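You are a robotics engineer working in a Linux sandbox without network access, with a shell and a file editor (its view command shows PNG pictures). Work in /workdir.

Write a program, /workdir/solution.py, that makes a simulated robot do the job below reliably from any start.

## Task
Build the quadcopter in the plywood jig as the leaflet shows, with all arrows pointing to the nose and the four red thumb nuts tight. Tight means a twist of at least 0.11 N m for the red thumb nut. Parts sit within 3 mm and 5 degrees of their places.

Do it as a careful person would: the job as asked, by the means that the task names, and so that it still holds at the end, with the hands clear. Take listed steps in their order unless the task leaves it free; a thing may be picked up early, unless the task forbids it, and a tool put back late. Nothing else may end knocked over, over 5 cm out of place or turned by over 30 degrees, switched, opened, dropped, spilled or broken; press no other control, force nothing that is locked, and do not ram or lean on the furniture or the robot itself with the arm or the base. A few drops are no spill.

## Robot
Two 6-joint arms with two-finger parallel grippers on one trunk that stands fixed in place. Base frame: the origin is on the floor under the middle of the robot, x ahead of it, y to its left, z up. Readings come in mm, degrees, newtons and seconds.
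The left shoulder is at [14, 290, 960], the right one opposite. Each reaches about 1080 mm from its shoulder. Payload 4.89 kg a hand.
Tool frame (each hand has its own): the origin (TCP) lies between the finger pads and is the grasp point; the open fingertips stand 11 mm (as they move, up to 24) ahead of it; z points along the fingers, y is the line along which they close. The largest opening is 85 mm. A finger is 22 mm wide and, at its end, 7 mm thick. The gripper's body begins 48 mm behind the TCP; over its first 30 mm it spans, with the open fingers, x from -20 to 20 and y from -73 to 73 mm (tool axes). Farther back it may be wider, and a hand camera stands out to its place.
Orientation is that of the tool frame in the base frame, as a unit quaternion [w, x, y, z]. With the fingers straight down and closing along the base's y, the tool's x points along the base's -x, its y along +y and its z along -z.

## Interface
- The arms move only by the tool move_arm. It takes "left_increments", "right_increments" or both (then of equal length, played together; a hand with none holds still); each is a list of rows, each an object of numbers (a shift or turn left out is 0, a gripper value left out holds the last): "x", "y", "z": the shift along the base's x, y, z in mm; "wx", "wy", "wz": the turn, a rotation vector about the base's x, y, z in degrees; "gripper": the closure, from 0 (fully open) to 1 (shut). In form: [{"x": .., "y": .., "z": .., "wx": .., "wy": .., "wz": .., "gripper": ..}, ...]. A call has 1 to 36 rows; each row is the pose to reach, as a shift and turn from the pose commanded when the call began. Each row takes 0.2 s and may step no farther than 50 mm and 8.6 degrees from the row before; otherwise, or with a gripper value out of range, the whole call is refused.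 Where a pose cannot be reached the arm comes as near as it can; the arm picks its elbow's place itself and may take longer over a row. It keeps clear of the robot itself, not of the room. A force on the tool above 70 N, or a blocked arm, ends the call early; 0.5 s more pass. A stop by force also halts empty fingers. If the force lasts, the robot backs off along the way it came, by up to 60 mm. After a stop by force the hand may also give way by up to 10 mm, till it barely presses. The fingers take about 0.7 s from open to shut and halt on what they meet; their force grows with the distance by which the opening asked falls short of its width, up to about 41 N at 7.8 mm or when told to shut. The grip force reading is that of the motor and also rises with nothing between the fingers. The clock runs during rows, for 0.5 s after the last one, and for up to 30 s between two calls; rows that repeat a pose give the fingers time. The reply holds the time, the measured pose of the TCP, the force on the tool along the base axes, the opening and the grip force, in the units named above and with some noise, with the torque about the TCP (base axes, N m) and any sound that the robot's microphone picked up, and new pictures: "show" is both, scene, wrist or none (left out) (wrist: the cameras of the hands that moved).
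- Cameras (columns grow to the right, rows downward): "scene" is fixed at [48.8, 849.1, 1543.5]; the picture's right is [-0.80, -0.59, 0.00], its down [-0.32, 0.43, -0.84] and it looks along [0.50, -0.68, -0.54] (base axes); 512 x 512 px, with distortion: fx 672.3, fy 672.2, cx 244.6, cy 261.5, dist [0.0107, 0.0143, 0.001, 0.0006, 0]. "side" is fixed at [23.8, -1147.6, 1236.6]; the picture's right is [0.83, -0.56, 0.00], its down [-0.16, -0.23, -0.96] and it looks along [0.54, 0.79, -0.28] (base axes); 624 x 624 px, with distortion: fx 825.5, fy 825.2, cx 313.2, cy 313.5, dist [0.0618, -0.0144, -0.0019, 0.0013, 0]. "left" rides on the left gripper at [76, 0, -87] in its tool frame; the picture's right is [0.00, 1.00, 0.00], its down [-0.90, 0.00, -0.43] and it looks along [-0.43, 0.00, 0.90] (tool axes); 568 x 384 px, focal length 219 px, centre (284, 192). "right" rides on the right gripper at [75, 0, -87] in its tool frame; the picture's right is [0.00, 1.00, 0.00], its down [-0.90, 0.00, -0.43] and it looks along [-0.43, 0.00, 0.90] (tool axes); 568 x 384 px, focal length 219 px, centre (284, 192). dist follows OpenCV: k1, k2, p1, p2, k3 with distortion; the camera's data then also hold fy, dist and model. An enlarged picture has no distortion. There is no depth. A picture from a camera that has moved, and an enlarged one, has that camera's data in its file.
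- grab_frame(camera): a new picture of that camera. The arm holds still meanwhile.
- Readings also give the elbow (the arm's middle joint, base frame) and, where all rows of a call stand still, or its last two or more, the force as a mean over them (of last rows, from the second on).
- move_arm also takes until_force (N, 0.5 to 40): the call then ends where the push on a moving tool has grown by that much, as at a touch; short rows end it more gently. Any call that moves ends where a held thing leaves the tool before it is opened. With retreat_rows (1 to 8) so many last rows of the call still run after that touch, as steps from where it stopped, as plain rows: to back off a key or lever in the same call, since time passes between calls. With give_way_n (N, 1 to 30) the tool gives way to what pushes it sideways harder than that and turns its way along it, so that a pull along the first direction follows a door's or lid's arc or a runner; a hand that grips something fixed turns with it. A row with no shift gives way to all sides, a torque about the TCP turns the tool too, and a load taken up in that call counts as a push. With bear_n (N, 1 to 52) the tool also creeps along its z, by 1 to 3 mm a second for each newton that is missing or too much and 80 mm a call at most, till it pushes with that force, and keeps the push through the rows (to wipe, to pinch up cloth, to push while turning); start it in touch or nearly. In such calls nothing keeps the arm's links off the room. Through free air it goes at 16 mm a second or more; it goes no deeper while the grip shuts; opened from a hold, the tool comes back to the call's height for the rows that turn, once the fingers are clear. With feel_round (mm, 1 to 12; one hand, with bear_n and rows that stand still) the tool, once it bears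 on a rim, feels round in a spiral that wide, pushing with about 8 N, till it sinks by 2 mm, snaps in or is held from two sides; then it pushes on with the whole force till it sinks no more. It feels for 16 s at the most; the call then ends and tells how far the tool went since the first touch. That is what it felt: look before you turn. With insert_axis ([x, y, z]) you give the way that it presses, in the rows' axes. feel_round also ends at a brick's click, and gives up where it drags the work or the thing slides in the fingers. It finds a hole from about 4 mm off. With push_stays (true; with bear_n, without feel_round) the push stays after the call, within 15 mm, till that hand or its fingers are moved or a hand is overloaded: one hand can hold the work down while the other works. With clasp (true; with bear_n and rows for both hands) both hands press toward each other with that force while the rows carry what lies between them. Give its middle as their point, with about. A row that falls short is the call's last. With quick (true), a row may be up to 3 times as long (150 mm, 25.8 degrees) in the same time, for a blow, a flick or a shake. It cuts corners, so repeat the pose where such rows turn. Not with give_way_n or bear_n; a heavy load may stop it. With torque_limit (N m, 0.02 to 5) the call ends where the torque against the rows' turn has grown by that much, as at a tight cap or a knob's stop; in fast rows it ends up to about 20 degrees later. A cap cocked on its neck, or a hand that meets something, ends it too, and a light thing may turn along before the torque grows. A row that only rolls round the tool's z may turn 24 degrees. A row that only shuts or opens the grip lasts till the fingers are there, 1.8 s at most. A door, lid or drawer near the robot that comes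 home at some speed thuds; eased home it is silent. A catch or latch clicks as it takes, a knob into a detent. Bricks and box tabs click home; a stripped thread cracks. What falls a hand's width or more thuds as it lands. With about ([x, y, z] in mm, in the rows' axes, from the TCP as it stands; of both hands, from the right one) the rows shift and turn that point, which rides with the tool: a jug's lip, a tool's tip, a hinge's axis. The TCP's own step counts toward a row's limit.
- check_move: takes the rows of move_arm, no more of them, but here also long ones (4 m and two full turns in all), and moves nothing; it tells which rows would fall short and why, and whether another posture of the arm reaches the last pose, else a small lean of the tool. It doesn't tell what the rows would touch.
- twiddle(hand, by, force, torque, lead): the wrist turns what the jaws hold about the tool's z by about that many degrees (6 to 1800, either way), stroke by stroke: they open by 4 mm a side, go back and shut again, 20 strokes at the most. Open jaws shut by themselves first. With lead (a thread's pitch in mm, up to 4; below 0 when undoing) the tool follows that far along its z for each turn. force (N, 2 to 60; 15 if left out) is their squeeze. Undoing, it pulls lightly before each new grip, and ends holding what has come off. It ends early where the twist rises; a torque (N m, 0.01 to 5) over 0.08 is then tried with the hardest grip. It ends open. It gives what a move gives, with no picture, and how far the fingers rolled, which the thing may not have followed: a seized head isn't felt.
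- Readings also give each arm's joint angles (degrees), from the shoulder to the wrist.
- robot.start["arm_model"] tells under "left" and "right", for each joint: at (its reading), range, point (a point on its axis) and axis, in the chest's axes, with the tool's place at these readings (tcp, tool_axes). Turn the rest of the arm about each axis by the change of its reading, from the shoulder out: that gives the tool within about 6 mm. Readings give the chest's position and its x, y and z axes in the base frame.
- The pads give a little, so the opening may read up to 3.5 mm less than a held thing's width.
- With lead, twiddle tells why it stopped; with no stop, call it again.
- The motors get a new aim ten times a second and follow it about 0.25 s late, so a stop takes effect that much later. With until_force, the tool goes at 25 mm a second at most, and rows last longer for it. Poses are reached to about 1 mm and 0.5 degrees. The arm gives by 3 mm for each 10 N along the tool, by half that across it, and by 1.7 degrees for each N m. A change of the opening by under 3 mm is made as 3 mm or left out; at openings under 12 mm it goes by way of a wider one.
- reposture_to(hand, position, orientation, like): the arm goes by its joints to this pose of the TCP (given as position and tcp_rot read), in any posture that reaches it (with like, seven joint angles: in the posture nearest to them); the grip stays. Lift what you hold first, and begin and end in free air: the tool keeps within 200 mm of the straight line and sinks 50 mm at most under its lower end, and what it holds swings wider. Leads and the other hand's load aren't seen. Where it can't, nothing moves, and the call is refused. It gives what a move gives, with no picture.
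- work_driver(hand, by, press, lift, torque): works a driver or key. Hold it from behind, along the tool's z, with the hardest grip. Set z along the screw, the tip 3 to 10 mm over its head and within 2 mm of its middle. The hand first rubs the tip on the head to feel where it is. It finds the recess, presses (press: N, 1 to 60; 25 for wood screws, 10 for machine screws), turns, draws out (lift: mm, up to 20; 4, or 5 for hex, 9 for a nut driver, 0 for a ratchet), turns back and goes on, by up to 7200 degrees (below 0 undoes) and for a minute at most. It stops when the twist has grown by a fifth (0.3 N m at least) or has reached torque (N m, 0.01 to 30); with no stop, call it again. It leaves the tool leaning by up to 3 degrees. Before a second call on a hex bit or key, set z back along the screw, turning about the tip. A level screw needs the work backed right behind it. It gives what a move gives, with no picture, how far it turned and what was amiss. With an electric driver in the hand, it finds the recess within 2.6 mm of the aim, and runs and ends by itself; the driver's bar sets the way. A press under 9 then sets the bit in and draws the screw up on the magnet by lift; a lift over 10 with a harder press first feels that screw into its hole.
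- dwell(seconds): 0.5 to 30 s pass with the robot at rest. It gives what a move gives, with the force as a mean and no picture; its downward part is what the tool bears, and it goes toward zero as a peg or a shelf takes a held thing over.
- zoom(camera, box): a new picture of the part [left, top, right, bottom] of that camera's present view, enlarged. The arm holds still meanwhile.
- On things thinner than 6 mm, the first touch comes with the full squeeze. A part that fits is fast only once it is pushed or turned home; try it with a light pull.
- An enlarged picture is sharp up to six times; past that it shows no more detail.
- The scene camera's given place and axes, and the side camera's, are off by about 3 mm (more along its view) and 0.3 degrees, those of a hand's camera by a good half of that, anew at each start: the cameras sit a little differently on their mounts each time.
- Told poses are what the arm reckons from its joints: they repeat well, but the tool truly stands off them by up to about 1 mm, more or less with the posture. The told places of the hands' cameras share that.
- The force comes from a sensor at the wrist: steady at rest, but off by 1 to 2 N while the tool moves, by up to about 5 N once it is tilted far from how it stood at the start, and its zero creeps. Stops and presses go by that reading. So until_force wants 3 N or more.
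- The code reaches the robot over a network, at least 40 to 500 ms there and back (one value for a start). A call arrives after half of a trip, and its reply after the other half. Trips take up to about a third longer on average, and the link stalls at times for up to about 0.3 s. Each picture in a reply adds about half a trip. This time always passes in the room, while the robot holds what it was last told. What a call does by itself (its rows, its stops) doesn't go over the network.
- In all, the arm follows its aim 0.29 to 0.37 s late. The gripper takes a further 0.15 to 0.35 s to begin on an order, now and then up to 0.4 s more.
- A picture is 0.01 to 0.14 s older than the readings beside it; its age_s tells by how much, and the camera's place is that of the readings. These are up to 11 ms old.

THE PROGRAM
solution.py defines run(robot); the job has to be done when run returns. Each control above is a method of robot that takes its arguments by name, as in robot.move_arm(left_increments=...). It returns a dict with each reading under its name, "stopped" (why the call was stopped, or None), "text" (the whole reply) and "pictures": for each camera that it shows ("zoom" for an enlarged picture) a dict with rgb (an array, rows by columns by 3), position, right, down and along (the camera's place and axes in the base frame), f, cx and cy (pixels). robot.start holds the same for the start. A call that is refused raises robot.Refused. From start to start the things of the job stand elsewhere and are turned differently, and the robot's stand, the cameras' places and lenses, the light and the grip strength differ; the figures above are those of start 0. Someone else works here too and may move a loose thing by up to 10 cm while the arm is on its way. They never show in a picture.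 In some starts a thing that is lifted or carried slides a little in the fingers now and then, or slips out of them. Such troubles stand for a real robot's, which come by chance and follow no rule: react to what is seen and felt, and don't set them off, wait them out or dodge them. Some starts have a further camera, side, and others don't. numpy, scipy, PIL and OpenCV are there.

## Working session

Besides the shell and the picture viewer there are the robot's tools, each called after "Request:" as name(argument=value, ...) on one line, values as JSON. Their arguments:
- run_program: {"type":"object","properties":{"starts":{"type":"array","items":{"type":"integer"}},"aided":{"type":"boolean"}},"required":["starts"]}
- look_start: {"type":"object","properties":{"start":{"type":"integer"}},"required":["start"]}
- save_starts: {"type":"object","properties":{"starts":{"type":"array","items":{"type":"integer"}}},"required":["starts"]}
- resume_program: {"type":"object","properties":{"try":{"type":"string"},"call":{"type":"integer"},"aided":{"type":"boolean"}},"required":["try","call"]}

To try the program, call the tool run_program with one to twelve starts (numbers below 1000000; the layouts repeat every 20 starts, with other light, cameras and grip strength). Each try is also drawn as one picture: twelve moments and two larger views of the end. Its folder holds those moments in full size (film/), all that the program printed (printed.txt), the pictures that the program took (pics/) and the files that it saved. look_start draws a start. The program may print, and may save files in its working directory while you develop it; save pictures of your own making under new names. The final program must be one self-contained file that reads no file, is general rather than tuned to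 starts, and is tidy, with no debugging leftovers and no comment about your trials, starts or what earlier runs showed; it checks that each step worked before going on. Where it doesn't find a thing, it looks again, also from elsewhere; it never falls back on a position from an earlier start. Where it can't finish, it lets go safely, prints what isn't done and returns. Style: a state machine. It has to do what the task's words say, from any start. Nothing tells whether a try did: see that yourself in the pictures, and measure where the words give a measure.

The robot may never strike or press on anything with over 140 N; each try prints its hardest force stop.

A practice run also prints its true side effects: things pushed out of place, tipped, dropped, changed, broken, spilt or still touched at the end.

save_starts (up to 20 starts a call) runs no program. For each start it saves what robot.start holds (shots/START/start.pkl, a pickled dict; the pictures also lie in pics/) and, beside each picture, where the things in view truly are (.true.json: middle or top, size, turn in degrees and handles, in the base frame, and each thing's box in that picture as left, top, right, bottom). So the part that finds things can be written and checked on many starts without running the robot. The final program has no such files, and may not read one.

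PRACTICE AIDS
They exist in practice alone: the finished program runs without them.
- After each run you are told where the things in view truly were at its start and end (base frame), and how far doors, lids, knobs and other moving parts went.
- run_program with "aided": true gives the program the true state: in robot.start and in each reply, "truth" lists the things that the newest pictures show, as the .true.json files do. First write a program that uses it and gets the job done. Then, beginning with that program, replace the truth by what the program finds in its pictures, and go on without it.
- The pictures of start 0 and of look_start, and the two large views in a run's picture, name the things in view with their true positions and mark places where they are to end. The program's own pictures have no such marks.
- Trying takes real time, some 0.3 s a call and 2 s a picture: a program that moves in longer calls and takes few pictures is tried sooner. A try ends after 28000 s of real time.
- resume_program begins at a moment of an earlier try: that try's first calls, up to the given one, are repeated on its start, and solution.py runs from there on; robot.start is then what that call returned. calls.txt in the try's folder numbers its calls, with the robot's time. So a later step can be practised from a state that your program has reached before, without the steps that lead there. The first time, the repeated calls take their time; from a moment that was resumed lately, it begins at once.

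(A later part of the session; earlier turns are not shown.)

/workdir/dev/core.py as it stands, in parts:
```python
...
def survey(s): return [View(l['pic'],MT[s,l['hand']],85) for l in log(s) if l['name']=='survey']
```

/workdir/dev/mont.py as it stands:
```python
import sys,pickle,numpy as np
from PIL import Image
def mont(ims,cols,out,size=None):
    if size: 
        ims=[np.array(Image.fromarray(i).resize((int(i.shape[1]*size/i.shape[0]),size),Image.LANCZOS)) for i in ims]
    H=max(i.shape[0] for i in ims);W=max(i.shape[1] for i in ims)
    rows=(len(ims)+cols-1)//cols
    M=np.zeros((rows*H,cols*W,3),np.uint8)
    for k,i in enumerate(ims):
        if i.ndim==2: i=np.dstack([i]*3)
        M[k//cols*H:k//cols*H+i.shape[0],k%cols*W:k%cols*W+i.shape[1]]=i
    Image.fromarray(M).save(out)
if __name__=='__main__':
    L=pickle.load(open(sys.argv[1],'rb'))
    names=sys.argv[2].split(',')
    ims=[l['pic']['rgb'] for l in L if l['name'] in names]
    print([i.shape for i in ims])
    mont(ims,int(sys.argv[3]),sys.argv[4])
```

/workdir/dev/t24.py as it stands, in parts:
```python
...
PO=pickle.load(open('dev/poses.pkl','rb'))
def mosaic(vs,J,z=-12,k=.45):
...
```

```bash
cd /workdir; cat src/30_models.py
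```

```text
# ---------------------------------------------------------------- the gripper

WIDE_OPEN = 85.0


def fingertip_lead(opening):
    """How far the fingertips stand ahead of the TCP."""
    return np.sqrt(57.5 ** 2 - (opening / 2 - 5.5) ** 2) - 33.1


def gripper_blocks(opening, margin=0.0):
    """The fingers, their linkage and the palm in the tool frame."""
    tip, inner = fingertip_lead(opening), opening / 2
    blocks = [block(-38, 38, -38, 38, -150, -75), block(-20, 20, -20, 20, -75, -48)]
    for x, near, far, z0, z1 in ((11, inner, inner + 7.5, tip - 38, tip),
                                 (9, inner + 6, inner + 14, tip - 38, tip - 17),
                                 (13.5, inner + 1, inner + 27, tip - 55, tip - 36),
                                 (20, min(inner, 14), max(inner + 31, 62), -90, tip - 46)):
        blocks += [block(-x, x, near, far, z0, z1), block(-x, x, -far, -near, z0, z1)]
    return np.array(blocks, float) + np.array([[-margin], [margin]])


def open_gripper_edges():
    """Straight edges of the open pads and of the palm, as the hand's camera sees them."""
    dark_on_left = [((-10.39, -42.44, -24.77), (-11.11, -42.79, 4.53)), ((-6.18, -42.82, 11.96), (5.15, -42.68, 11.63)),
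                    ((9.53, -43.66, 10.26), (9.10, -50.05, 10.92)), ((11.14, -44.10, 5.29), (11.15, -44.10, -24.85)),
                    ((10.91, -49.39, -24.60), (11.15, -49.21, 5.19)), ((10.77, -7.81, -48.20), (10.85, -14.85, -48.25)),
                    ((10.65, -0.53, -50.09), (10.66, -6.84, -48.41)), ((10.36, -15.38, -48.60), (10.05, -15.46, -50.10))]
    lines = np.array(dark_on_left)
    lines = np.concatenate([lines, lines[:, ::-1] * [1, -1, 1]])
    starts, legs = lines[:, :1], lines[:, 1:] - lines[:, :1]
    points = (starts + legs * np.linspace(0.04, 0.96, 12)[:, None]).reshape(-1, 3)
    return Edges(points, np.repeat(unit(legs[:, 0]), 12, axis=0), np.zeros(len(points)),
                 np.tile(unit([-1, -1, -1]), (len(points), 1)))


# ---------------------------------------------------------------- the jig and the parts

# edges: for measuring.  blocks: the room it takes.  looks: (colour, points) pairs for finding
# it, where "-colour" means any other colour.
Model = namedtuple("Model", "edges blocks looks round", defaults=[False])

STUDS, POSTS, RINGS = corners(32, 32), corners(15.25, 15.25), corners(106.07, 106.07)
STUD_TOP, POST_TOP, PIN_TOP = 49.0, 32.5, 17.5
BOARD_THICKNESS, RAIL_TOP = 12.0, 8.0
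PLATE_THICKNESS, BEAM_THICKNESS, DECK_THICKNESS = 2.5, 5.8, 2.0
ESC_HEIGHT, SPACER_HEIGHT, NUT_HEIGHT = 10.0, 30.0, 12.0

JIG = Model(
    joined([outline(arc(x, y, 20.85), 0, "orange" if x > 0 else "blue", "wood", step=3) for x, y in RINGS]
           + [outline(arc(x, y, 17.97), 0, "wood", "orange" if x > 0 else "blue", step=3) for x, y in RINGS]
           + [outline(arrow(90, 106.5, 121, 4, 11.6), 0, "black", "wood")]),
    [block(-128, 128, -128, 128, -BOARD_THICKNESS, 0), block(-78, 78, -17, 17, 0, RAIL_TOP),
     block(78.3, 85.3, -14, 14, 0, 14), block(-85.3, -78.3, -14, 14, 0, 14),
     block(58, 73, 18.3, 25.3, 0, 14), block(58, 73, -25.3, -18.3, 0, 14),
     block(-73, -58, 23.3, 30.3, 0, 14), block(-73, -58, -30.3, -23.3, 0, 14)],
    [("white", spots(range(-72, 73, 12), (0, 12), RAIL_TOP)), ("wood", spots(range(-45, 46, 15), (28, 40), 0)),
     ("wood", spots((-120, -95, 95), (25, 45), 0)), ("black", spots((96, 103, 109, 112), (1.5,), 0)),
     ("-wood", spots((-140, 140), (0, 40, 80), -BOARD_THICKNESS))])


def eared_edges(left_nose, z):
    """The outline that the stud plate and the deck share, but for the nose."""
    ears = [flanks([(x + 7.9, 26)] + arc(x, 32, 7.9, 0, 180) + [(x - 7.9, 26)], z, "black", "ground", z) for x in (32, -32)]
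    sides = [flanks(path, z, "black", "ground", z) for path in (
        [(77.9, 0)] + left_nose, [(21, 22.9), (-21, 22.9)], [(-43, 22.9)] + arc(-73.9, 18.9, 4, 90, 180) + [(-77.9, 0)])]
    return ears + sides


def eared_blocks(z):
    return [block(-78, 78, -23, 23, 0, z), block(24, 40, -40, 40, 0, z), block(-40, -24, -40, 40, 0, z)]


BESIDE_EARS = np.r_[spots((-70, -50, -12, 0, 12, 50, 70), (29,), 1), spots((-84, 84), (0, 12), 1)]

PLATE = Model(
    joined(eared_edges(arc(73.9, 13.9, 4, 0, 90) + [(52, 17.9), (46, 22.9), (43, 22.9)], PLATE_THICKNESS)
           + [outline(arrow(32.9, 39.4, 47.5, 2.3, 6), PLATE_THICKNESS, "white", "black", step=1)]),
    eared_blocks(PLATE_THICKNESS) + [column(x, y, 2, 0, STUD_TOP) for x, y in STUDS]
    + [column(x, y, 1.5, 0, POST_TOP) for x, y in POSTS]
    + [column(x, y, 1.5, 0, PIN_TOP) for x, y in ((62, 13), (62, -13), (-62, 10), (-62, -10))],
    [("black", spots((-72, -50, -30, -5, 5, 25, 56, 72), (3, 13), 2)), ("black", spots((-32, 32), (26, 36), 2)),
     ("white", spots((36, 40, 42), (0.5,), 2.5)), ("-black", BESIDE_EARS)])

DECK = Model(
    joined(eared_edges(arc(73.9, 18.9, 4, 0, 90) + [(43, 22.9)], DECK_THICKNESS)
           + [hole(x, y, 2.3, DECK_THICKNESS, "black", "ground", DECK_THICKNESS) for x, y in STUDS]
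           + [outline(rectangle(-54.8, 54.8, -17.8, 17.8), 4.6, "grey", "black", step=3)]),
    eared_blocks(DECK_THICKNESS) + [block(-55, 55, -18, 18, 0, 5)],
    [("black", spots((-73, -61, 61, 73), (4, 16), 2)), ("black", spots((-32, 32), (25, 37), 2)),
     ("grey", spots(range(-48, 49, 16), (3, 13), 5)), ("-black", BESIDE_EARS)])


def motor_arm(colour):
    """An arm's origin is where the middle of the quadcopter will be."""
    top = BEAM_THICKNESS
    sides = [flanks(path, top, "black", "ground", top) for path in (
        [(102, 6.55), (90.5, 6.8)], [(72, 7.1), (50, 7.5), (18, 7.3)], [(14.55, 4.5), (14.55, 0)])]
    bands = [outline(rectangle(x, x + 15.6, -7.1, 7.1), 7.5, colour, "black", 1.7) for x in (73.35, 103.4)]
    return Model(
        joined(sides + bands + [outline(rectangle(57.3, 65, -4.5, 4.5), 8.2, "yellow", "black", 2.4),
                                outline(arc(150, 0, 15.9), 25.5, colour, "grey", step=4)]),
        [block(14.5, 135, -7.5, 7.5, 0, top), block(57, 119, -7.2, 7.2, 0, 8), column(150, 0, 16.5, -10.5, 26),
         column(150, 0, 3, 26, 40)],
        [(colour, spots((77, 85, 107, 115), (3.5,), 7.5)), (colour, ring_spots(150, 14, 25.5)),
         ("black", spots((19, 29, 37, 52), (3.5,), top)), ("yellow", spots((61,), (1,), 8.2)),
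         ("-black", np.r_[spots((20, 40, 60, 96), (14,), top), spots((7,), (2,), top)])])


ESC = Model(
    joined([outline(arrow(-9, -1, 9, 2.7, 7.4), 9.6, "black", "gold", step=1)]
           + [outline(arc(x, y, 3.35), 10.4, "blue", "gold", step=1) for x, y in POSTS]
           + [hole(x, y, 1.8, 10.4, "blue", "black") for x, y in POSTS]),
    [block(-21, 21, -21, 21, 0, 10.5), block(-31, -21, -10, 10, 0, 10)],
    [("gold", np.r_[spots((-9, 0, 9), (11, 18), 10), spots((13, 18), (3, 8), 10)]),
     ("black", spots((-7, -3, 1, 4), (0.5,), 10)), ("-gold", spots((-15.25, 15.25), (15.25,), 10)),
     ("black", spots((-26,), (2, 6), 8)), ("-gold", np.r_[spots((-12, 12), (29,), 5), spots((29,), (4, 14), 5)])])

FLIGHT_CONTROLLER = Model(
    joined([outline(arrow(-4.6, 1.45, 8.7, 2.1, 5.2), 7.5, "white", "black", step=1)]
           + [hole(x, y, 1.8, 8.3, "blue", "black") for x, y in POSTS]
           + [outline(rectangle(-11.3, 11.3, y, y + 4.5), 8.15, "white", "purple", 3.7) for y in (15, -19.5)]),
    [block(-19.5, 19.5, -19.5, 19.5, 0, 8.5)],
    [("purple", np.r_[spots((13,), (1, 7), 4.5), spots((-10, -17), (8.5,), 4.5), spots((-9, 9), (12.5,), 4.5)]),
     ("white", spots((-8, 0, 8), (17.2,), 8)), ("white", spots((-2, 1, 3), (0.3,), 7.5)),
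     ("-purple", spots((-15,), (1, 2), 7.5)), ("-purple", np.r_[spots((-12, 12), (26,), 4), spots((-26, 26), (8,), 4)])])

POD = Model(
    joined([flanks([(10, 8.95), (-10, 8.95)], 24.6, "black", "yellow"),
            flanks([(11, 10)] + rounded(11, 17.5, 3.5)[:14] + [(-11, 10)], 24.4, "yellow", "ground", 24.4)]
           + [hole(0, y, 1.9, 24.5, "yellow", "black") for y in (13, -13)]),
    [block(-11, 11, -17.5, 17.5, 0, 24.5), block(11, 22, -7, 7, 8, 23)],
    [("yellow", spots((-7, -4, 4, 7), (11.5, 15), 24.5)), ("black", spots((-8, 0, 8), (2, 6), 24.5)),
     ("black", spots((15, 18), (1, 3), 20)), ("-black", spots((-17,), (1, 4), 20))])

TRANSMITTER = Model(
    joined([outline(rounded(14, 16, 3), 11.3, "green", "ground", 11.3)]
           + [hole(0, y, 1.9, 11.4, "green", "black") for y in (10, -10)]),
    [block(-14, 14, -16, 16, 0, 11.5), block(-36, -14, -3, 3, 4, 22), block(-49, -34, -6, 6, 16, 31)],
    [("green", spots((-10, -6, 6, 10), (4, 12), 11.4)), ("black", spots((-44, -40), (0, 2), 26)),
     ("-green", np.r_[spots((-8, 8), (25,), 6), spots((23,), (3, 11), 6)])])

SPACER = Model(
    joined([hole(0, 0, 2.2, SPACER_HEIGHT, "white", "black"),
            outline(arc(0, 0, 5.8), SPACER_HEIGHT, "grey", "grey", step=1.5)]),
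    [column(0, 0, 6, 0, SPACER_HEIGHT)],
    [("steel", ring_spots(0, 4.3, SPACER_HEIGHT)), ("pit", spots((0,), (0,), SPACER_HEIGHT)),
     ("-steel", ring_spots(0, 11, SPACER_HEIGHT)), ("-black", ring_spots(0, 11, SPACER_HEIGHT))], round=True)

NUT = Model(
    joined([hole(0, 0, 2.35, NUT_HEIGHT - 0.5, "red", "black"),
            outline(arc(0, 0, 7.75), NUT_HEIGHT - 0.5, "red", "ground", NUT_HEIGHT - 1, step=1)]),
    [column(0, 0, 8, 0, NUT_HEIGHT)],
    [("red", ring_spots(0, 5.2, NUT_HEIGHT)), ("-red", ring_spots(0, 15, NUT_HEIGHT / 2)),
     ("pit", spots((0,), (0,), NUT_HEIGHT))], round=True)

MODELS = {"stud plate": PLATE, "orange arm": motor_arm("orange"), "blue arm": motor_arm("blue"),
          "speed controller": ESC, "flight controller": FLIGHT_CONTROLLER, "video transmitter": TRANSMITTER,
          "camera pod": POD, "spacer": SPACER, "battery deck": DECK, "thumb nut": NUT}
COUNTS = {kind: 1 for kind in MODELS} | {"orange arm": 2, "blue arm": 2, "spacer": 4, "thumb nut": 4}
# These may lie on a tray, a ledge or a slant: their usual height over the bench.
LONG_PARTS = {"stud plate": 13, "orange arm": 16, "blue arm": 16, "battery deck": 14}
```

```bash
cd /workdir; cat src/40_vision.py src/45_finding.py
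```

```text
# ---------------------------------------------------------------- pictures

CAMERA = shift(75.0, 0.0, -87.2) @ turn(y=-25.46) @ turn(z=90)
PICTURE_SIZE = np.array([568, 384])
FOCAL = 219.4

Fit = namedtuple("Fit", "pose support count")


class View:
    """A hand camera's picture.  `mount` is the camera's true pose in the tool frame."""

    def __init__(self, picture, mount=CAMERA, opening=None):
        u, _, vt = np.linalg.svd(np.array([picture["right"], picture["down"], picture["along"]]).T)
        told = shift(*picture["position"])
        told[:3, :3] = u @ vt
        self.tool = told @ inverse(CAMERA)
        self.camera = self.tool @ mount
        self.fingers = [] if opening is None else [(self.tool, gripper_blocks(opening, margin=1.5))]
        self.focal = picture["f"]
        self.centre = np.array([picture["cx"], picture["cy"]]) - 0.5
        self.rgb = np.asarray(picture["rgb"])
        self.smooth = cv2.GaussianBlur(self.rgb.astype(np.float32), (0, 0), 0.8)

    @property
    def eye(self):
        return place(self.camera)

    def depth(self, points):
        return np.maximum((points - self.eye) @ self.camera[:3, 2], 1e-3)

    def project(self, points):
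        local = (points - self.eye) @ self.camera[:3, :2]
        return self.centre + self.focal * local / self.depth(points)[..., None]

    def rays(self, pixels):
        flat = (np.asarray(pixels, float) - self.centre) / self.focal
        return flat @ self.camera[:3, :2].T + self.camera[:3, 2]

    def on_level(self, pixels, z):
        rays = self.rays(pixels)
        return self.eye + rays * ((z - self.eye[2]) / np.minimum(rays[..., 2:], -1e-3))

    def contains(self, pixels, margin=0):
        size = np.array(self.rgb.shape[1::-1])
        return ((pixels >= margin) & (pixels <= size - 1 - margin)).all(-1)

    def sees(self, points, bodies=(), margin=2):
        seen = self.contains(self.project(points), margin)
        if seen.any():
            seen[seen] = ~hidden(self.eye, points[seen], [*self.fingers, *bodies])
        return seen


def sample(image, pixels):
    pixels = np.clip(pixels, -10, 5000).astype(np.float32)
    return cv2.remap(image, pixels[..., 0], pixels[..., 1], cv2.INTER_LINEAR, borderMode=cv2.BORDER_REPLICATE)


def match_edges(view, edges, pose, reach, bodies):
    """Look across each visible edge sample, up to `reach` mm, for its step in colour.

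    Gives the samples (part frame), the unit normals of the planes through the eye and the
    steps found, and a weight for each: 0 where there was no step.
    """
    eye = apply(inverse(pose), view.eye)
    outward = np.cross(edges.tangents, UP)
    wall_shows = ((eye - edges.points) * outward).sum(1) > 0
    local = edges.points - np.outer(edges.walls * wall_shows, UP)
    points = apply(pose, local)
    seen = view.sees(points, bodies, margin=4)
    if not seen.any():
        return np.zeros((0, 3)), np.zeros((0, 3)), np.zeros(0)
    local, points = local[seen], points[seen]
    pixels = view.project(points)
    along = unit(view.project(points + 0.05 * edges.tangents[seen] @ pose[:3, :3].T) - pixels)
    across = np.c_[along[:, 1], -along[:, 0]]
    scale = view.focal / np.median(view.depth(points))
    span = max(reach * scale, 2.0)
    offsets = np.arange(-span - 1.5, span + 1.6, 0.5)
    lines = pixels[:, None] + offsets[:, None] * across[:, None]
    side = along[:, None] * min(0.3 * scale, 2.0)
    profile = sum(sample(view.smooth, lines + k * side) for k in (-1, 0, 1)) / 3
    change, offsets, contrast = (profile[:, 4:] - profile[:, :-4]) / 2, offsets[2:-2], edges.contrast[seen, None]
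    slope = np.where(contrast.any(2), (change * contrast).sum(2), np.linalg.norm(change, axis=2))
    before, here, after = slope[:, :-2], slope[:, 1:-1], slope[:, 2:]
    peaks = np.where((here >= before) & (here > after), np.maximum(here, 0), 0)
    best = np.argmax(np.sqrt(peaks) * np.exp(-0.5 * (offsets[1:-1] / span) ** 2), axis=1)
    row = np.arange(len(best))
    a, b, c = before[row, best], here[row, best], after[row, best]
    found = pixels + across * (offsets[1 + best] + 0.25 * (a - c) / np.minimum(a - 2 * b + c, -1e-6))[:, None]
    normals = unit(np.cross(view.rays(found), view.rays(found + along)))
    return local, normals, np.clip((peaks[row, best] - 2.0) / 6.0, 0, 1)


def fit_edges(edges, pose, views, bodies=(), spread=(5, 5, 2, 8, 8, 8), reaches=(3, 2, 1, 0.6, 0.4),
              expected=None, axes=np.eye(3)):
    """Refine a pose so that the edges lie on those in the views.

    `spread` is how far the pose may be expected to lie from `expected`, along and about `axes`.
    The fit's support is the share of the visible samples that found their edge.
    """
    expected = pose if expected is None else expected
    frame = np.kron(np.eye(2), axes)
    stiffness = frame @ np.diag(1 / np.array(spread, float) ** 2) @ frame.T
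    for reach in reaches:
        matches = [match_edges(view, edges, pose, reach, bodies) for view in views]
        local, normals, weights = (np.concatenate(column) for column in zip(*matches))
        if len(local) < 8:
            return Fit(pose, 0.0, len(local))
        eyes = np.concatenate([np.tile(view.eye, (len(match[0]), 1)) for view, match in zip(views, matches)])
        for _ in range(4):
            points = apply(pose, local)
            errors = ((points - eyes) * normals).sum(1)
            slopes = np.c_[normals, np.radians(np.cross(points - place(pose), normals))]
            trust = weights / (1 + (errors / (0.3 * reach)) ** 2) ** 2 / 0.4 ** 2
            step = np.linalg.solve(slopes.T @ (slopes * trust[:, None]) + stiffness,
                                   -slopes.T @ (trust * errors) - stiffness @ difference(pose, expected))
            pose = nudged(pose, step)
    return Fit(pose, float(np.mean((weights > 0.2) & (np.abs(errors) < 0.4))), len(local))


def camera_mount(pictures):
    """The camera's pose on the hand from pictures of the open fingers, or None."""
    views, edges = [View(picture) for picture in pictures], open_gripper_edges()
    tool = views[0].tool
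    fits = []
    for guess in sorted(itertools.product((0, -3, 3), repeat=3), key=norm):
        fits.append(fit_edges(edges, tool @ shift(*guess), views, spread=(3, 3, 3, 0.3, 0.3, 0.3),
                              reaches=(3, 2, 1, 0.6, 0.3, 0.2), expected=tool))
        if fits[-1].support > 0.93:
            break
    best = max(fits, key=lambda fit: fit.support)
    return inverse(best.pose) @ views[0].camera if best.support > 0.8 else None

# ---------------------------------------------------------------- finding things by their colours

BENCH_TINT = np.array([0.865, 1.0, 0.915])
# A colour's hue, that hue's tolerance and its least strength, with the bench as grey.
HUES = {"red": (0, 17, 0.7), "orange": (-45, 14, 0.6), "yellow": (-74, 15, 0.6), "gold": (-68, 16, 0.55),
        "green": (-142, 25, 0.5), "blue": (127, 22, 0.4), "purple": (55, 22, 0.35), "wood": (-38, 20, 0.22)}
UNSEEN = 0.3
BOARD_LEVEL = 752.0  # first guess at the height of the jig's board

Match = namedtuple("Match", "score pose")


def ramp(values, zero, one):
    return np.clip((values - zero) / (one - zero), 0, 1).astype(np.float32)


class Colours:
    """For each pixel of a view, how well it shows each named colour (0 to 1)."""

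    def __init__(self, view):
        self.view = view
        logs = np.log((view.smooth + 4) / self.bench_colour(view))
        self.red, self.blue = logs[..., 0] - logs[..., 1], logs[..., 2] - logs[..., 1]
        self.light = logs.max(2)
        self.maps = {}
        rows, columns = np.mgrid[2:view.rgb.shape[0]:4, 2:view.rgb.shape[1]:4]
        far = view.eye + 400 * view.rays(np.c_[columns.ravel(), rows.ravel()])
        free = ~hidden(view.eye, far, view.fingers).reshape(rows.shape)
        self.free = cv2.resize(free.astype(np.float32), view.rgb.shape[1::-1])

    @staticmethod
    def bench_colour(view):
        """The bench's colour in this picture, estimated where too little of it shows."""
        pixels = view.smooth[::5, ::5].reshape(-1, 3) + 4
        bright = pixels[pixels[:, 1] > 0.5 * np.percentile(pixels[:, 1], 85)]
        tint = np.log(bright / bright[:, 1:2] / BENCH_TINT)
        bench = bright[(np.abs(tint[:, 0]) < 0.07) & (np.abs(tint[:, 2]) < 0.11)]
        return np.median(bench, axis=0) if len(bench) > 0.08 * len(pixels) else BENCH_TINT * np.median(bright[:, 1])

    def __getitem__(self, name):
        if name not in self.maps:
            self.maps[name] = 1 - self[name[1:]] if name.startswith("-") else self.classify(name)
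        return self.maps[name]

    def classify(self, name):
        strength = np.hypot(self.red, self.blue)
        if name == "black":
            return ramp(self.light, -0.5, -0.85)
        if name == "pit":
            width = 2 * int(4 * self.view.focal / (self.view.eye[2] - BOARD_LEVEL)) + 1
            disc = cv2.getStructuringElement(cv2.MORPH_ELLIPSE, (width, width))
            depth = cv2.morphologyEx(self.light.astype(np.float32), cv2.MORPH_BLACKHAT, disc)
            return ramp(cv2.dilate(depth, np.ones((width // 3, width // 3))), 0.15, 0.5)
        if name == "bench":
            return ramp(strength, 0.15, 0.09) * self["-black"]
        if name in HUES:
            hue, tolerance, least = HUES[name]
            off_hue = np.abs(wrap(np.degrees(np.arctan2(self.blue, self.red)) - hue))
            shade = ramp(strength, 0.9, 0.65) * self["-black"] if name == "wood" else ramp(self.light, -1.35, -1.1)
            return ramp(off_hue, 1.5 * tolerance, 0.8 * tolerance) * ramp(strength, 0.7 * least, 1.1 * least) * shade
        neutral = ramp(np.hypot(self.red - 0.14, self.blue - 0.09), 0.17, 0.1)
        if name == "white":
            return neutral * ramp(self.light, -0.25, 0.05)
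        return neutral * self["-black"] * (ramp(self.light, 0.35, 0.1) if name == "grey" else 1)


def plan_view(colours, name, xs, ys, z):
    """How well each cell of a level grid at height z shows a colour, in the given views."""
    points = np.stack(np.meshgrid(xs, ys, [z], indexing="ij"), -1)[:, :, 0]
    total, weight = np.full(points.shape[:2], 1e-3 * UNSEEN, np.float32), np.full(points.shape[:2], 1e-3, np.float32)
    for shades in colours:
        view = shades.view
        pixels = view.project(points)
        seen = sample(shades.free, pixels) * view.contains(pixels)
        blur = 0.35 * (xs[1] - xs[0]) * view.focal / max(view.eye[2] - z, 50)
        total += seen * sample(cv2.GaussianBlur(shades[name], (0, 0), blur), pixels)
        weight += seen
    return total / weight


def match_looks(model, colours, low, high, z, cell):
    """For each cell between two corners, the best score and heading of an upright model there."""
    middle = np.r_[np.concatenate([points for _, points in model.looks])[:, :2].mean(0), 0].round()
    looks = [(name, points - middle) for name, points in model.looks]
    radius = max(np.hypot(points[:, 0], points[:, 1]).max() for _, points in looks)
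    border = int(radius / cell) + 2
    size = np.maximum(np.ceil((np.asarray(high) - low) / cell).astype(int), 1)
    xs, ys = (low[k] + cell * np.arange(-border, size[k] + border) for k in (0, 1))
    levels = {(name, level) for name, points in looks for level in points[:, 2]}
    plans = {(name, level): plan_view(colours, name, xs, ys, z + level) for name, level in levels}
    yaws = [0] if model.round else np.linspace(0, 360, int(min(4.5 * radius / cell, 180)), endpoint=False)
    best, best_yaw = np.zeros(size, np.float32), np.zeros(size)
    for yaw in yaws:
        score = np.ones(size, np.float32)
        for name, points in looks:
            cells = np.rint(apply(turn(z=yaw), points)[:, :2] / cell).astype(int) + border
            score *= sum(plans[name, level][i:i + size[0], j:j + size[1]]
                         for (i, j), level in zip(cells, points[:, 2])) / len(points)
        best_yaw[score > best] = yaw
        best = np.maximum(best, score)

    def pose_at(i, j):
        return level_pose(low[0] + cell * i, low[1] + cell * j, z, best_yaw[i, j]) @ shift(*-middle)

    return best ** (1 / len(looks)), pose_at, middle


def search(model, colours, low, high, z, most=1):
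    """The best few places of a model, between two corners of the bench and about height z."""
    size = np.ptp(np.concatenate([points for _, points in model.looks])[:, 0])
    coarse = np.clip(size / 14, 1.0, 4.0)
    scores, pose_at, middle = match_looks(model, colours, np.asarray(low, float), high, z, coarse)
    matches = []
    for _ in range(most):
        i, j = np.unravel_index(np.argmax(scores), scores.shape)
        if scores[i, j] < 0.35:
            break
        centre = apply(pose_at(i, j), middle)[:2]
        cv2.circle(scores, (int(j), int(i)), int(max(12, size / 5) / coarse), 0, -1)
        fine, fine_pose_at, _ = match_looks(model, colours, centre - 1.5 * coarse, centre + 1.6 * coarse, z, coarse / 2.5)
        matches.append(Match(float(fine.max()), fine_pose_at(*np.unravel_index(np.argmax(fine), fine.shape))))
    return sorted(matches, key=lambda match: -match.score)


def looks_score(model, pose, colours, bodies=()):
    """How well the views show the model's colours at this pose (0 to 1)."""
    score = 1.0
    for name, points in model.looks:
        points = apply(pose, points)
        total, count = 0.1 * UNSEEN, 0.1
        for shades in colours:
            seen = shades.view.sees(points, bodies)
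            total += sample(shades[name], shades.view.project(points)[None])[0][seen].sum()
            count += seen.sum()
        score *= total / count
    return score ** (1 / len(model.looks))


def refine(kind, pose, colours, bench_level):
    """Measure a loose part near a rough pose.  Gives a Match whose score joins edges and colours."""
    model, views = MODELS[kind], [shades.view for shades in colours]
    if kind in LONG_PARTS:
        guesses, spread, reaches = [pose], (8, 8, 8, 5, 5, 4), (4, 3, 2, 1.5, 1, 0.6, 0.4)
    else:
        turns = (0, 180) if kind == "flight controller" else (0,)
        guesses, spread, reaches = [pose @ turn(z=a) for a in turns], (3, 3, 0.3, 0.1, 0.1, 6), (2, 1.5, 1, 0.6, 0.4)
    fit = max((fit_edges(model.edges, guess, views, spread=spread, reaches=reaches) for guess in guesses),
              key=lambda fit: fit.support)
    shown = min(1.0, fit.count / (0.6 * len(model.edges.points)))
    return Match(float(looks_score(model, fit.pose, colours) * np.sqrt(fit.support * shown)), fit.pose)


def detect(kind, colours, low, high, bench_level, most):
    """Upright parts of one kind between two corners of the bench."""
    rough = search(MODELS[kind], colours, low, high, bench_level + LONG_PARTS.get(kind, 0), most)
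    return [refine(kind, match.pose, colours, bench_level) for match in rough if match.score > 0.6]
```

```bash
cd /workdir; cat dev/core.py; cat dev/xlib.py; cat dev/t27.py; cat dev/mk.sh; cat truth_list.py
```

```text
import glob,pickle,sys,time
sys.path.insert(0,'/workdir/dev'); sys.path.insert(0,'/workdir')
for _f in sorted(glob.glob('/workdir/src/*.py')): exec(compile(open(_f).read(),_f,'exec'))
np.set_printoptions(precision=2, suppress=True, linewidth=170)
from mont import mont
from truth_list import truth
def log(s):
    return pickle.load(open(glob.glob(f'/workdir/runs/00[89]_start{s}/log.pkl')[0],'rb'))
def mount_from(c): 
    m=turn(*c[3:])@CAMERA; m[:3,3]=place(CAMERA)+c[:3]; return m
def draw(view,edges,pose,bodies=(),im=None,reach=0.4,k=1):
    im=cv2.resize((255*(view.rgb/255.)**0.75).astype(np.uint8),None,fx=k,fy=k,interpolation=cv2.INTER_CUBIC) if im is None else im
    l,n,w=match_edges(view,edges,pose,reach,bodies)
    if len(l):
        P=apply(pose,l); e=abs(((P-view.eye)*n).sum(1))
        for p,ok in zip((view.project(P)+.5)*k-.5,(w>.2)&(e<.25)):
            cv2.circle(im,(int(p[0]*16),int(p[1]*16)),14,(0,255,0) if ok else (255,0,255),-1,cv2.LINE_AA,4)
    return im
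JIGS={0:(785,-20,180),1:(785,130,180),2:(785,130,180),3:(785,130,180),4:(785,-20,180),5:(785,30,180),6:(715,176,135),7:(835,130,180),8:(785,-20,180),9:(785,80,180),10:(785,80,180),11:(785,130,180),12:(835,-20,180),13:(785,80,180),14:(785,80,180),15:(712,179,135),16:(785,30,180),17:(785,30,180),18:(785,80,180),19:(835,80,180)}
MT=pickle.load(open('/workdir/dev/mounts.pkl','rb'))
NAME={'stud plate':'stud plate','orange motor arm':'orange arm','blue motor arm':'blue arm','speed controller':'speed controller','flight controller':'flight controller','video transmitter':'video transmitter','camera pod':'camera pod','frame spacer':'spacer','battery deck':'battery deck','red thumb nut':'thumb nut'}
CENTRE={'stud plate':(0,0,24.5),'orange arm':(90.8,0,14.6),'blue arm':(90.8,0,14.6),'speed controller':(-5.3,0,5.3),'flight controller':(0,0,4.5),'video transmitter':(-17.5,0,15.6),'camera pod':(5.5,0,12.3),'spacer':(0,0,15),'battery deck':(0,0,2.5),'thumb nut':(0,0,6)}
def true_pose(t):
    k=NAME[t['name']]
    return k,level_pose(*t['centre'],t['yaw']-(0 if 'arm' in k else 90))@shift(*(-np.array(CENTRE[k])))
def survey(s): return [View(l['pic'],MT[s,l['hand']],85) for l in log(s) if l['name']=='survey']
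import numpy as np, json, pickle, time
import cv2
from PIL import Image
from scipy.spatial.transform import Rotation as Rot
np.set_printoptions(precision=2, suppress=True, linewidth=160)
def qR(q): return Rot.from_quat([q[1],q[2],q[3],q[0]]).as_matrix()
def Rz(a): return Rot.from_euler('z',a,degrees=True).as_matrix()
def Ry(a): return Rot.from_euler('y',a,degrees=True).as_matrix()
def Rx(a): return Rot.from_euler('x',a,degrees=True).as_matrix()
DOWN=np.diag([-1.,1,-1])
def down(yaw=0,pitch=0): return Rz(yaw)@Ry(pitch)@DOWN
CAMP=np.array([75.5,0,-87.])
CAMA=np.array([-0.43,0,0.903])
class X:
    def __init__(s,robot):
        s.r=robot; s.last=robot.start; s.cmd={}; s.log=[]
        for h in('left','right'):
            s.cmd[h]=(np.array(s.last[h+'_position'],float),qR(s.last[h+'_tcp_rot']))
    def rows(s,h,p,R,step=45,turn=8):
        p0,R0=s.cmd[h]; d=np.array(p,float)-p0; w=Rot.from_matrix(R@R0.T).as_rotvec(degrees=True)
        n=max(1,int(np.ceil(max(np.linalg.norm(d)/step,np.linalg.norm(w)/turn))))
        return [dict(zip(('x','y','z','wx','wy','wz'),map(float,np.r_[d,w]*(i+1)/n))) for i in range(n)]
    def go(s,h,p,R=None,grip=None,step=45,hold=1,**kw):
        if R is None: R=s.cmd[h][1]
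        rows=s.rows(h,p,R,step)
        rows+= [dict(rows[-1]) for _ in range(hold)]
        if grip is not None:
            for r in rows: r['gripper']=grip
        s.last=s.r.move_arm(**{h+'_increments':rows},**kw)
        s.cmd[h]=(np.array(p,float),R)
        e=np.array(s.last[h+'_position'])-p
        if s.last['stopped'] or np.linalg.norm(e)>2: 
            print('!!',h,p,e,s.last['stopped'])
            s.cmd[h]=(np.array(s.last[h+'_position'],float),qR(s.last[h+'_tcp_rot']))
        return s.last
    def camto(s,h,target,dist,yaw,pitch):
        R=down(yaw,pitch)
        c=np.array(target,float)-dist*(R@CAMA)
        return s.go(h,c-R@CAMP,R)
    def cam(s,h):
        p=np.array(s.last[h+'_position']);R=qR(s.last[h+'_tcp_rot'])
        return p+R@CAMP, R@np.array([0,1.,0]), R@np.array([-.903,0,-.43]), R@CAMA
    def zoom(s,h,pt,size,name=None):
        c,r,d,a=s.cam(h); v=np.array(pt,float)-c; z=v@a
        u=284+219.4*(v@r)/z; w=192+219.4*(v@d)/z; hw=219.4*size/z/2
        box=[max(0,u-hw),max(0,w-hw),min(568,u+hw),min(384,w+hw)]
        rep=s.r.zoom(camera=h,box=[int(round(b)) for b in box])
        p=rep['pictures']['zoom']
        s.log.append(dict(name=name,hand=h,pic=p,pos=s.last[h+'_position'],rot=s.last[h+'_tcp_rot']))
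        return p
    def grab(s,h,name=None):
        rep=s.r.grab_frame(camera=h); p=rep['pictures'][h]
        s.log.append(dict(name=name,hand=h,pic=p,pos=s.last.get(h+'_position'),rot=s.last.get(h+'_tcp_rot')))
        return p
    def save(s): pickle.dump(s.log,open('log.pkl','wb'))
def T(robot,name):
    return [t for t in robot.start['truth'] if t['name']==name]
from core import *
from collections import defaultdict
from multiprocessing import Pool
cv2.setNumThreads(1)
PO=pickle.load(open('dev/poses.pkl','rb'))
kinds=sys.argv[1].split(',') if len(sys.argv)>1 else list(MODELS)
def one(s):
    vs=survey(s); out=[]
    for i in range(0,14,2):
        col=[Colours(v) for v in vs[i:i+2]]
        pts=np.vstack([v.on_level(np.array([[0,0],[567,0],[0,383],[567,383]]),750) for v in vs[i:i+2]])
        for k in kinds: out+=[(k,i,m) for m in detect(k,col,pts.min(0)[:2],pts.max(0)[:2],740,COUNTS[k]+1+3*(k=='spacer'))]
    return out
D=Pool(2).map(one,range(20)); pickle.dump([[(k,i,*m) for k,i,m in d] for d in D],open('dev/det.pkl','wb'))
R=defaultdict(lambda:([],[],[]))
for s in range(20):
    J=PO[s][0][1]
    for k in kinds:
        ms=sorted([m for kk,i,m in D[s] if kk==k],key=lambda m:-m.score); keep=[]
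        for m in ms:
            c=apply(m.pose,CENTRE[k]); cj=apply(inverse(J),c)
            if cj[0]>205 or cj[0]<-340 or cj[1]>455 or cj[1]<-430 or (cj[0]<-150 and cj[1]<145): continue
            if all(norm(c-apply(q.pose,CENTRE[k]))>15 for q in keep): keep.append(m)
        if len(keep)<COUNTS[k]: print('missing',s,k)
        for n,m in enumerate(keep):
            c=apply(m.pose,CENTRE[k]); cj=apply(inverse(J),c)
            d,a=min((norm(c-apply(q,CENTRE[k])),abs(wrap(heading(m.pose)-heading(q)))) for kk,q,_ in PO[s] if kk==k)
            a=0 if MODELS[k].round else min(a,180-a) if 'deck' in k else a
            e=(round(m.score,2),s,int(cj[0]),int(cj[1]),round(d,1),round(float(a),1))
            if n<COUNTS[k]:
                R[k][0].append(e)
                if (d>2.5 or a>2) and not (k=='thumb nut' and d>20): R[k][2].append(e)
            else: R[k][1].append(e)
for k,(a,b,c) in R.items(): print(k,'kept',[e[:2] for e in sorted(a)[:4]],'med',sorted(a)[len(a)//2][0],'| rest',[e[:4] for e in sorted(b)[::-1][:3]],'\n    off',c)
#!/bin/bash
cat /workdir/dev/xlib.py "$1" > /workdir/solution.py
import json,glob,pickle,sys
def truth(s):
    T={}
    for f in glob.glob(f'shots/{s}/pics/*.true.json'):
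        for t in json.load(open(f))['things']:
            T[(t['name'],tuple(t['centre']))]=t
    return [T[k] for k in sorted(T)]
if __name__=='__main__':
  for s in range(20):
    st=pickle.load(open(f'shots/{s}/start.pkl','rb'))
    print('== start',s,st['left_position'],st['right_position'],list(st['pictures']), st['pictures']['left']['f'], st['pictures']['right']['f'])
    for t in truth(s):
        print('   ',t['name'][:14].ljust(14),[int(c) for c in t['centre']],int(t['yaw']),t['tilt'],t['foot_top_z'], {k:v for k,v in t.items() if k not in('name','centre','size','yaw','tilt','foot_top_z','box')} or '')
```

View /workdir/start0/pics/000_scene.png

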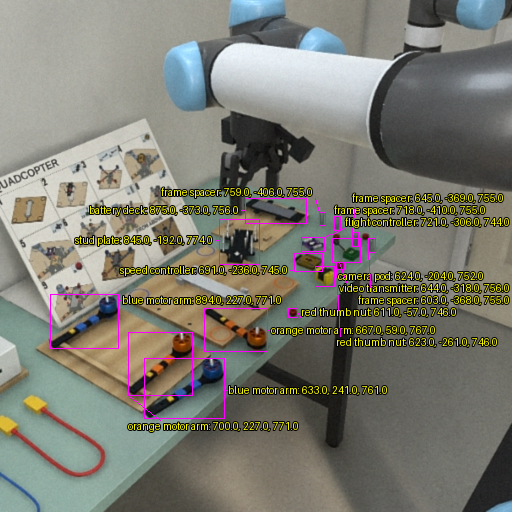

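```bash
cd /workdir; cat dev/e4.py; cat dev/t24.py; ls v | tail -60; ls runs/008_start0 runs/008_start0/film; cat shots/0/pics/000_scene.true.json | head -c 2500
```

```text
D={0: ([604.1, 83.3, 1061.9], [774.0, -18.0, 0.0]), 1: ([659.9, 312.3, 1058.8], [784.0, 130.0, 0.0]), 2: ([635.6, 338.6, 997.9], [786.0, 132.0, 0.0]), 3: ([643.5, 252.9, 1019.7], [778.0, 128.0, 0.0]), 4: ([556.7, 65.6, 1082.7], [778.0, -18.0, 0.0]), 5: ([534.4, 169.0, 1056.4], [780.0, 30.0, 0.0]), 6: ([685.5, 256.7, 1033.2], [715.0, 176.0, -45.0]), 7: ([606.8, 300.8, 1054.5], [828.0, 130.0, 0.0]), 8: ([645.0, 44.9, 991.2], [788.0, -12.0, 0.0]), 9: ([532.5, 175.5, 1061.9], [778.0, 80.0, 0.0]), 10: ([614.8, 195.6, 994.7], [778.0, 78.0, 0.0]), 11: ([654.0, 311.1, 999.1], [778.0, 132.0, 0.0]), 12: ([518.4, 215.4, 1088.4], [832.0, -16.0, 0.0]), 13: ([562.9, 324.7, 1045.6], [778.0, 84.0, 0.0]), 14: ([600.9, 214.3, 1072.8], [776.0, 82.0, 0.0]), 15: ([693.6, 330.5, 1015.0], [712.0, 179.0, -45.0]), 16: ([595.9, 204.5, 1019.1], [776.0, 32.0, 0.0]), 17: ([604.8, 116.8, 996.2], [772.0, 28.0, 0.0]), 18: ([681.4, 255.5, 1017.7], [780.0, 86.0, 0.0]), 19: ([645.8, 238.9, 1026.5], [824.0, 88.0, 0.0])}
def box(x,h,b,name):
    r=x.r.zoom(camera=h,box=b)
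    x.log.append(dict(name=name,hand=h,pic=r['pictures']['zoom'],pos=x.last[h+'_position'],rot=x.last[h+'_tcp_rot'],width=x.last[h+'_width']))
def run(robot):
    x=X(robot)
    s=min(D,key=lambda k:np.linalg.norm(np.array(D[k][0])-robot.start['left_position']))
    jx,jy,a=D[s][1]; J=np.array([jx,jy,740.]); A=Rz(a)
    x.go('right',[520,-480,1050],DOWN)
    def survey(h,spots):
        for dx,dy,pitch in spots:
            R=down(a,pitch); c=J+A@[dx,dy,320]
            x.go(h,c-R@CAMP,R)
            box(x,h,[40,20,324,212],'survey'); box(x,h,[244,20,528,212],'survey')
    def calib(h):
        p=J+[-15,0,165]
        x.go(h,p,down(0))
        box(x,h,[142,192,426,384],'grip'); box(x,h,[213,288,355,384],'grip')
        if s in (0,4,5,8,16,17):
            for dp,yaw in [([0,0,0],0),([0,0,0],90),([0,0,0],145*(1 if h=='left' else -1)),([0,0,0],0),([0,0,0],-90),([-60,80,20],0),([-60,-80,20],0),([-60,0,70],0)]:
                if abs(yaw)>100: x.go(h,p,down(yaw/2))
                x.go(h,p+dp,down(yaw))
                box(x,h,[40,0,324,192],'he'); box(x,h,[244,0,528,192],'he')
                if abs(yaw)>100: x.go(h,p,down(yaw/2))
            q=J+[0,75,0]
            x.go(h,q+[0,0,100],down(0),grip=0.8,hold=3)
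            x.go(h,q+[0,0,42],down(0))
            r=x.go(h,q+[0,0,30],step=.5,hold=0,until_force=3)
            r=robot.dwell(seconds=0.5); x.last=r
            print('touch',h,r[h+'_width'],r[h+'_position'],r[h+'_force'])
            x.grab(h,'touch'); x.log[-1].update(force=r[h+'_force'],width=r[h+'_width'])
            x.go(h,q+[0,0,150],down(0),grip=0,hold=3)
    x.go('left',[600,250,1060],DOWN); x.grab('left','first')
    survey('left',[(-140,220,0),(0,220,0),(0,0,0),(-140,0,0)])
    calib('left')
    x.go('left',[520,480,1050],DOWN)
    survey('right',[(-140,-280,0),(0,-280,0),(80,-300,-15)])
    if s in (0,4,5,8,16,17): calib('right')
    else:
        x.go('right',J+A@[-60,-280,170],down(a)); box(x,'right',[142,192,426,384],'grip'); box(x,'right',[213,288,355,384],'grip')
    x.save()
from core import *
PO=pickle.load(open('dev/poses.pkl','rb'))
def mosaic(vs,J,z=-12,k=.45):
    xs=np.arange(-430,230,1/k); ys=np.arange(-520,560,1/k)
    Y,X=np.meshgrid(ys,xs); P=apply(J,np.dstack([X,Y,X*0+z])); out=np.zeros(X.shape+(3,),np.uint8); best=np.full(X.shape,9.)
    for v in vs:
        uv=v.project(P); d=np.linalg.norm((P-v.eye)[...,:2],axis=2)/300; m=v.contains(uv)&(d<best)
        out[m]=sample(v.rgb,uv)[m]; best[m]=d[m]
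    for x in range(-400,201,100): out[int((x+430)*k),::4]=(255,0,255)
    for y in range(-500,501,100): out[::4,int((y+520)*k)]=(255,0,255)
    return out
if __name__=='__main__':
  ims=[]
  for s in (0,1,5,6,7,9,11,12,13,15,17,19):
    im=mosaic(survey(s),PO[s][0][1]); cv2.putText(im,str(s),(5,25),0,.8,(255,255,0),2); ims.append(im)
  mont(ims,4,'v/a.png')
a.png
b.png
c.png
d.png
e.png
f.png
leaf.png
scenes0.png
scenes1.png
runs/008_start0:
calls.txt
film
film.png
log.pkl
pics
printed.txt
solution.py

runs/008_start0/film:
00_0s.png
01_12s.png
02_19s.png
03_30s.png
04_44s.png
05_50s.png
06_63s.png
07_68s.png
08_83s.png
09_96s.png
10_102s.png
11_109s.png
{"time_s": 0.0, "things": [{"name": "stud plate", "centre": [845.0, -192.0, 774.0], "size": [80.0, 156.0, 49.0], "yaw": -151.0, "tilt": 3, "foot_top_z": [746.0, 803.0], "box": [219, 219, 259, 264]}, {"name": "orange motor arm", "centre": [700.0, 227.0, 771.0], "size": [153.0, 34.0, 51.0], "yaw": -88.0, "tilt": 0, "foot_top_z": [746.0, 797.0], "box": [128, 332, 192, 395]}, {"name": "orange motor arm", "centre": [667.0, 59.0, 767.0], "size": [153.0, 34.0, 51.0], "yaw": 172.0, "tilt": 1, "foot_top_z": [740.0, 794.0], "box": [204, 308, 267, 351]}, {"name": "blue motor arm", "centre": [633.0, 241.0, 761.0], "size": [153.0, 34.0, 51.0], "yaw": -104.0, "tilt": 5, "foot_top_z": [729.0, 793.0], "box": [144, 358, 224, 418]}, {"name": "blue motor arm", "centre": [894.0, 227.0, 771.0], "size": [153.0, 34.0, 51.0], "yaw": -92.0, "tilt": 0, "foot_top_z": [746.0, 797.0], "box": [50, 294, 118, 348]}, {"name": "battery deck", "centre": [875.0, -373.0, 756.0], "size": [80.0, 156.0, 5.0], "yaw": -88.0, "tilt": 0, "foot_top_z": [754.0, 759.0], "box": [245, 198, 306, 223]}, {"name": "speed controller", "centre": [691.0, -236.0, 745.0], "size":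 [43.0, 53.0, 11.0], "yaw": -89.0, "tilt": 0, "foot_top_z": [740.0, 751.0], "box": [294, 253, 322, 271]}, {"name": "flight controller", "centre": [721.0, -306.0, 744.0], "size": [39.0, 39.0, 9.0], "yaw": 162.0, "tilt": 0, "foot_top_z": [740.0, 749.0], "box": [301, 237, 324, 251]}, {"name": "camera pod", "centre": [624.0, -204.0, 752.0], "size": [35.0, 33.0, 25.0], "yaw": -12.0, "tilt": 0, "foot_top_z": [740.0, 765.0], "box": [315, 266, 334, 286]}, {"name": "video transmitter", "centre": [644.0, -318.0, 756.0], "size": [32.0, 63.0, 31.0], "yaw": -90.0, "tilt": 0, "foot_top_z": [740.0, 771.0], "box": [332, 238, 360, 262]}, {"name": "frame spacer", "centre": [718.0, -410.0, 755.0], "size": [12.0, 12.0, 30.0], "yaw": 69.0, "tilt": 0, "foot_top_z": [740.0, 770.0], "box": [334, 216, 340, 230]}, {"name": "frame spacer", "centre": [645.0, -369.0, 755.0], "size": [12.0, 12.0, 30.0], "yaw": -53.0, "tilt": 0, "foot_top_z": [740.0, 770.0], "box": [352, 232, 358, 246]}, {"name": "frame spacer", "centre": [759.0, -406.0, 755.0], "size": [12.0, 12.0, 30.0], "yaw": -166.0, "tilt": 0, "foot_top_z": [740.0, 770.0], "box": [319, 212, 325, 225]}, {"name": "frame spacer", "centre": [603.0, -368.0, 755.0], "size": [12.0, 12.0, 30.0], "yaw": -63.0, "tilt": 0, "foot_top_z": [740.0, 770.0], "box": [368, 238, 375, 252]}, {"name": "red thumb nut", "centre": [611.0,
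```

```bash
cd /workdir; cat dev/mont.py; cat > dev/t28.py <<'E'
from core import *
from t24 import mosaic,PO
for n,ss in enumerate([range(0,6),range(6,12),range(12,20)]):
    ims=[]
    for s in ss:
        im=mosaic(survey(s),PO[s][0][1],k=.6 if n<2 else .5); cv2.putText(im,str(s),(5,25),0,.8,(255,255,0),2); ims.append(im)
    mont(ims,3,f'v/m{n}.png')
E
python dev/t28.py; python -c "
from PIL import Image
for n in range(3): print(Image.open(f'/workdir/v/m{n}.png').size)
print(Image.open('/workdir/v/leaf.png').size)"
```

```text
import sys,pickle,numpy as np
from PIL import Image
def mont(ims,cols,out,size=None):
    if size: 
        ims=[np.array(Image.fromarray(i).resize((int(i.shape[1]*size/i.shape[0]),size),Image.LANCZOS)) for i in ims]
    H=max(i.shape[0] for i in ims);W=max(i.shape[1] for i in ims)
    rows=(len(ims)+cols-1)//cols
    M=np.zeros((rows*H,cols*W,3),np.uint8)
    for k,i in enumerate(ims):
        if i.ndim==2: i=np.dstack([i]*3)
        M[k//cols*H:k//cols*H+i.shape[0],k%cols*W:k%cols*W+i.shape[1]]=i
    Image.fromarray(M).save(out)
if __name__=='__main__':
    L=pickle.load(open(sys.argv[1],'rb'))
    names=sys.argv[2].split(',')
    ims=[l['pic']['rgb'] for l in L if l['name'] in names]
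    print([i.shape for i in ims])
    mont(ims,int(sys.argv[3]),sys.argv[4])
(1944, 792)
(1944, 792)
(1620, 990)
(1536, 1024)
```

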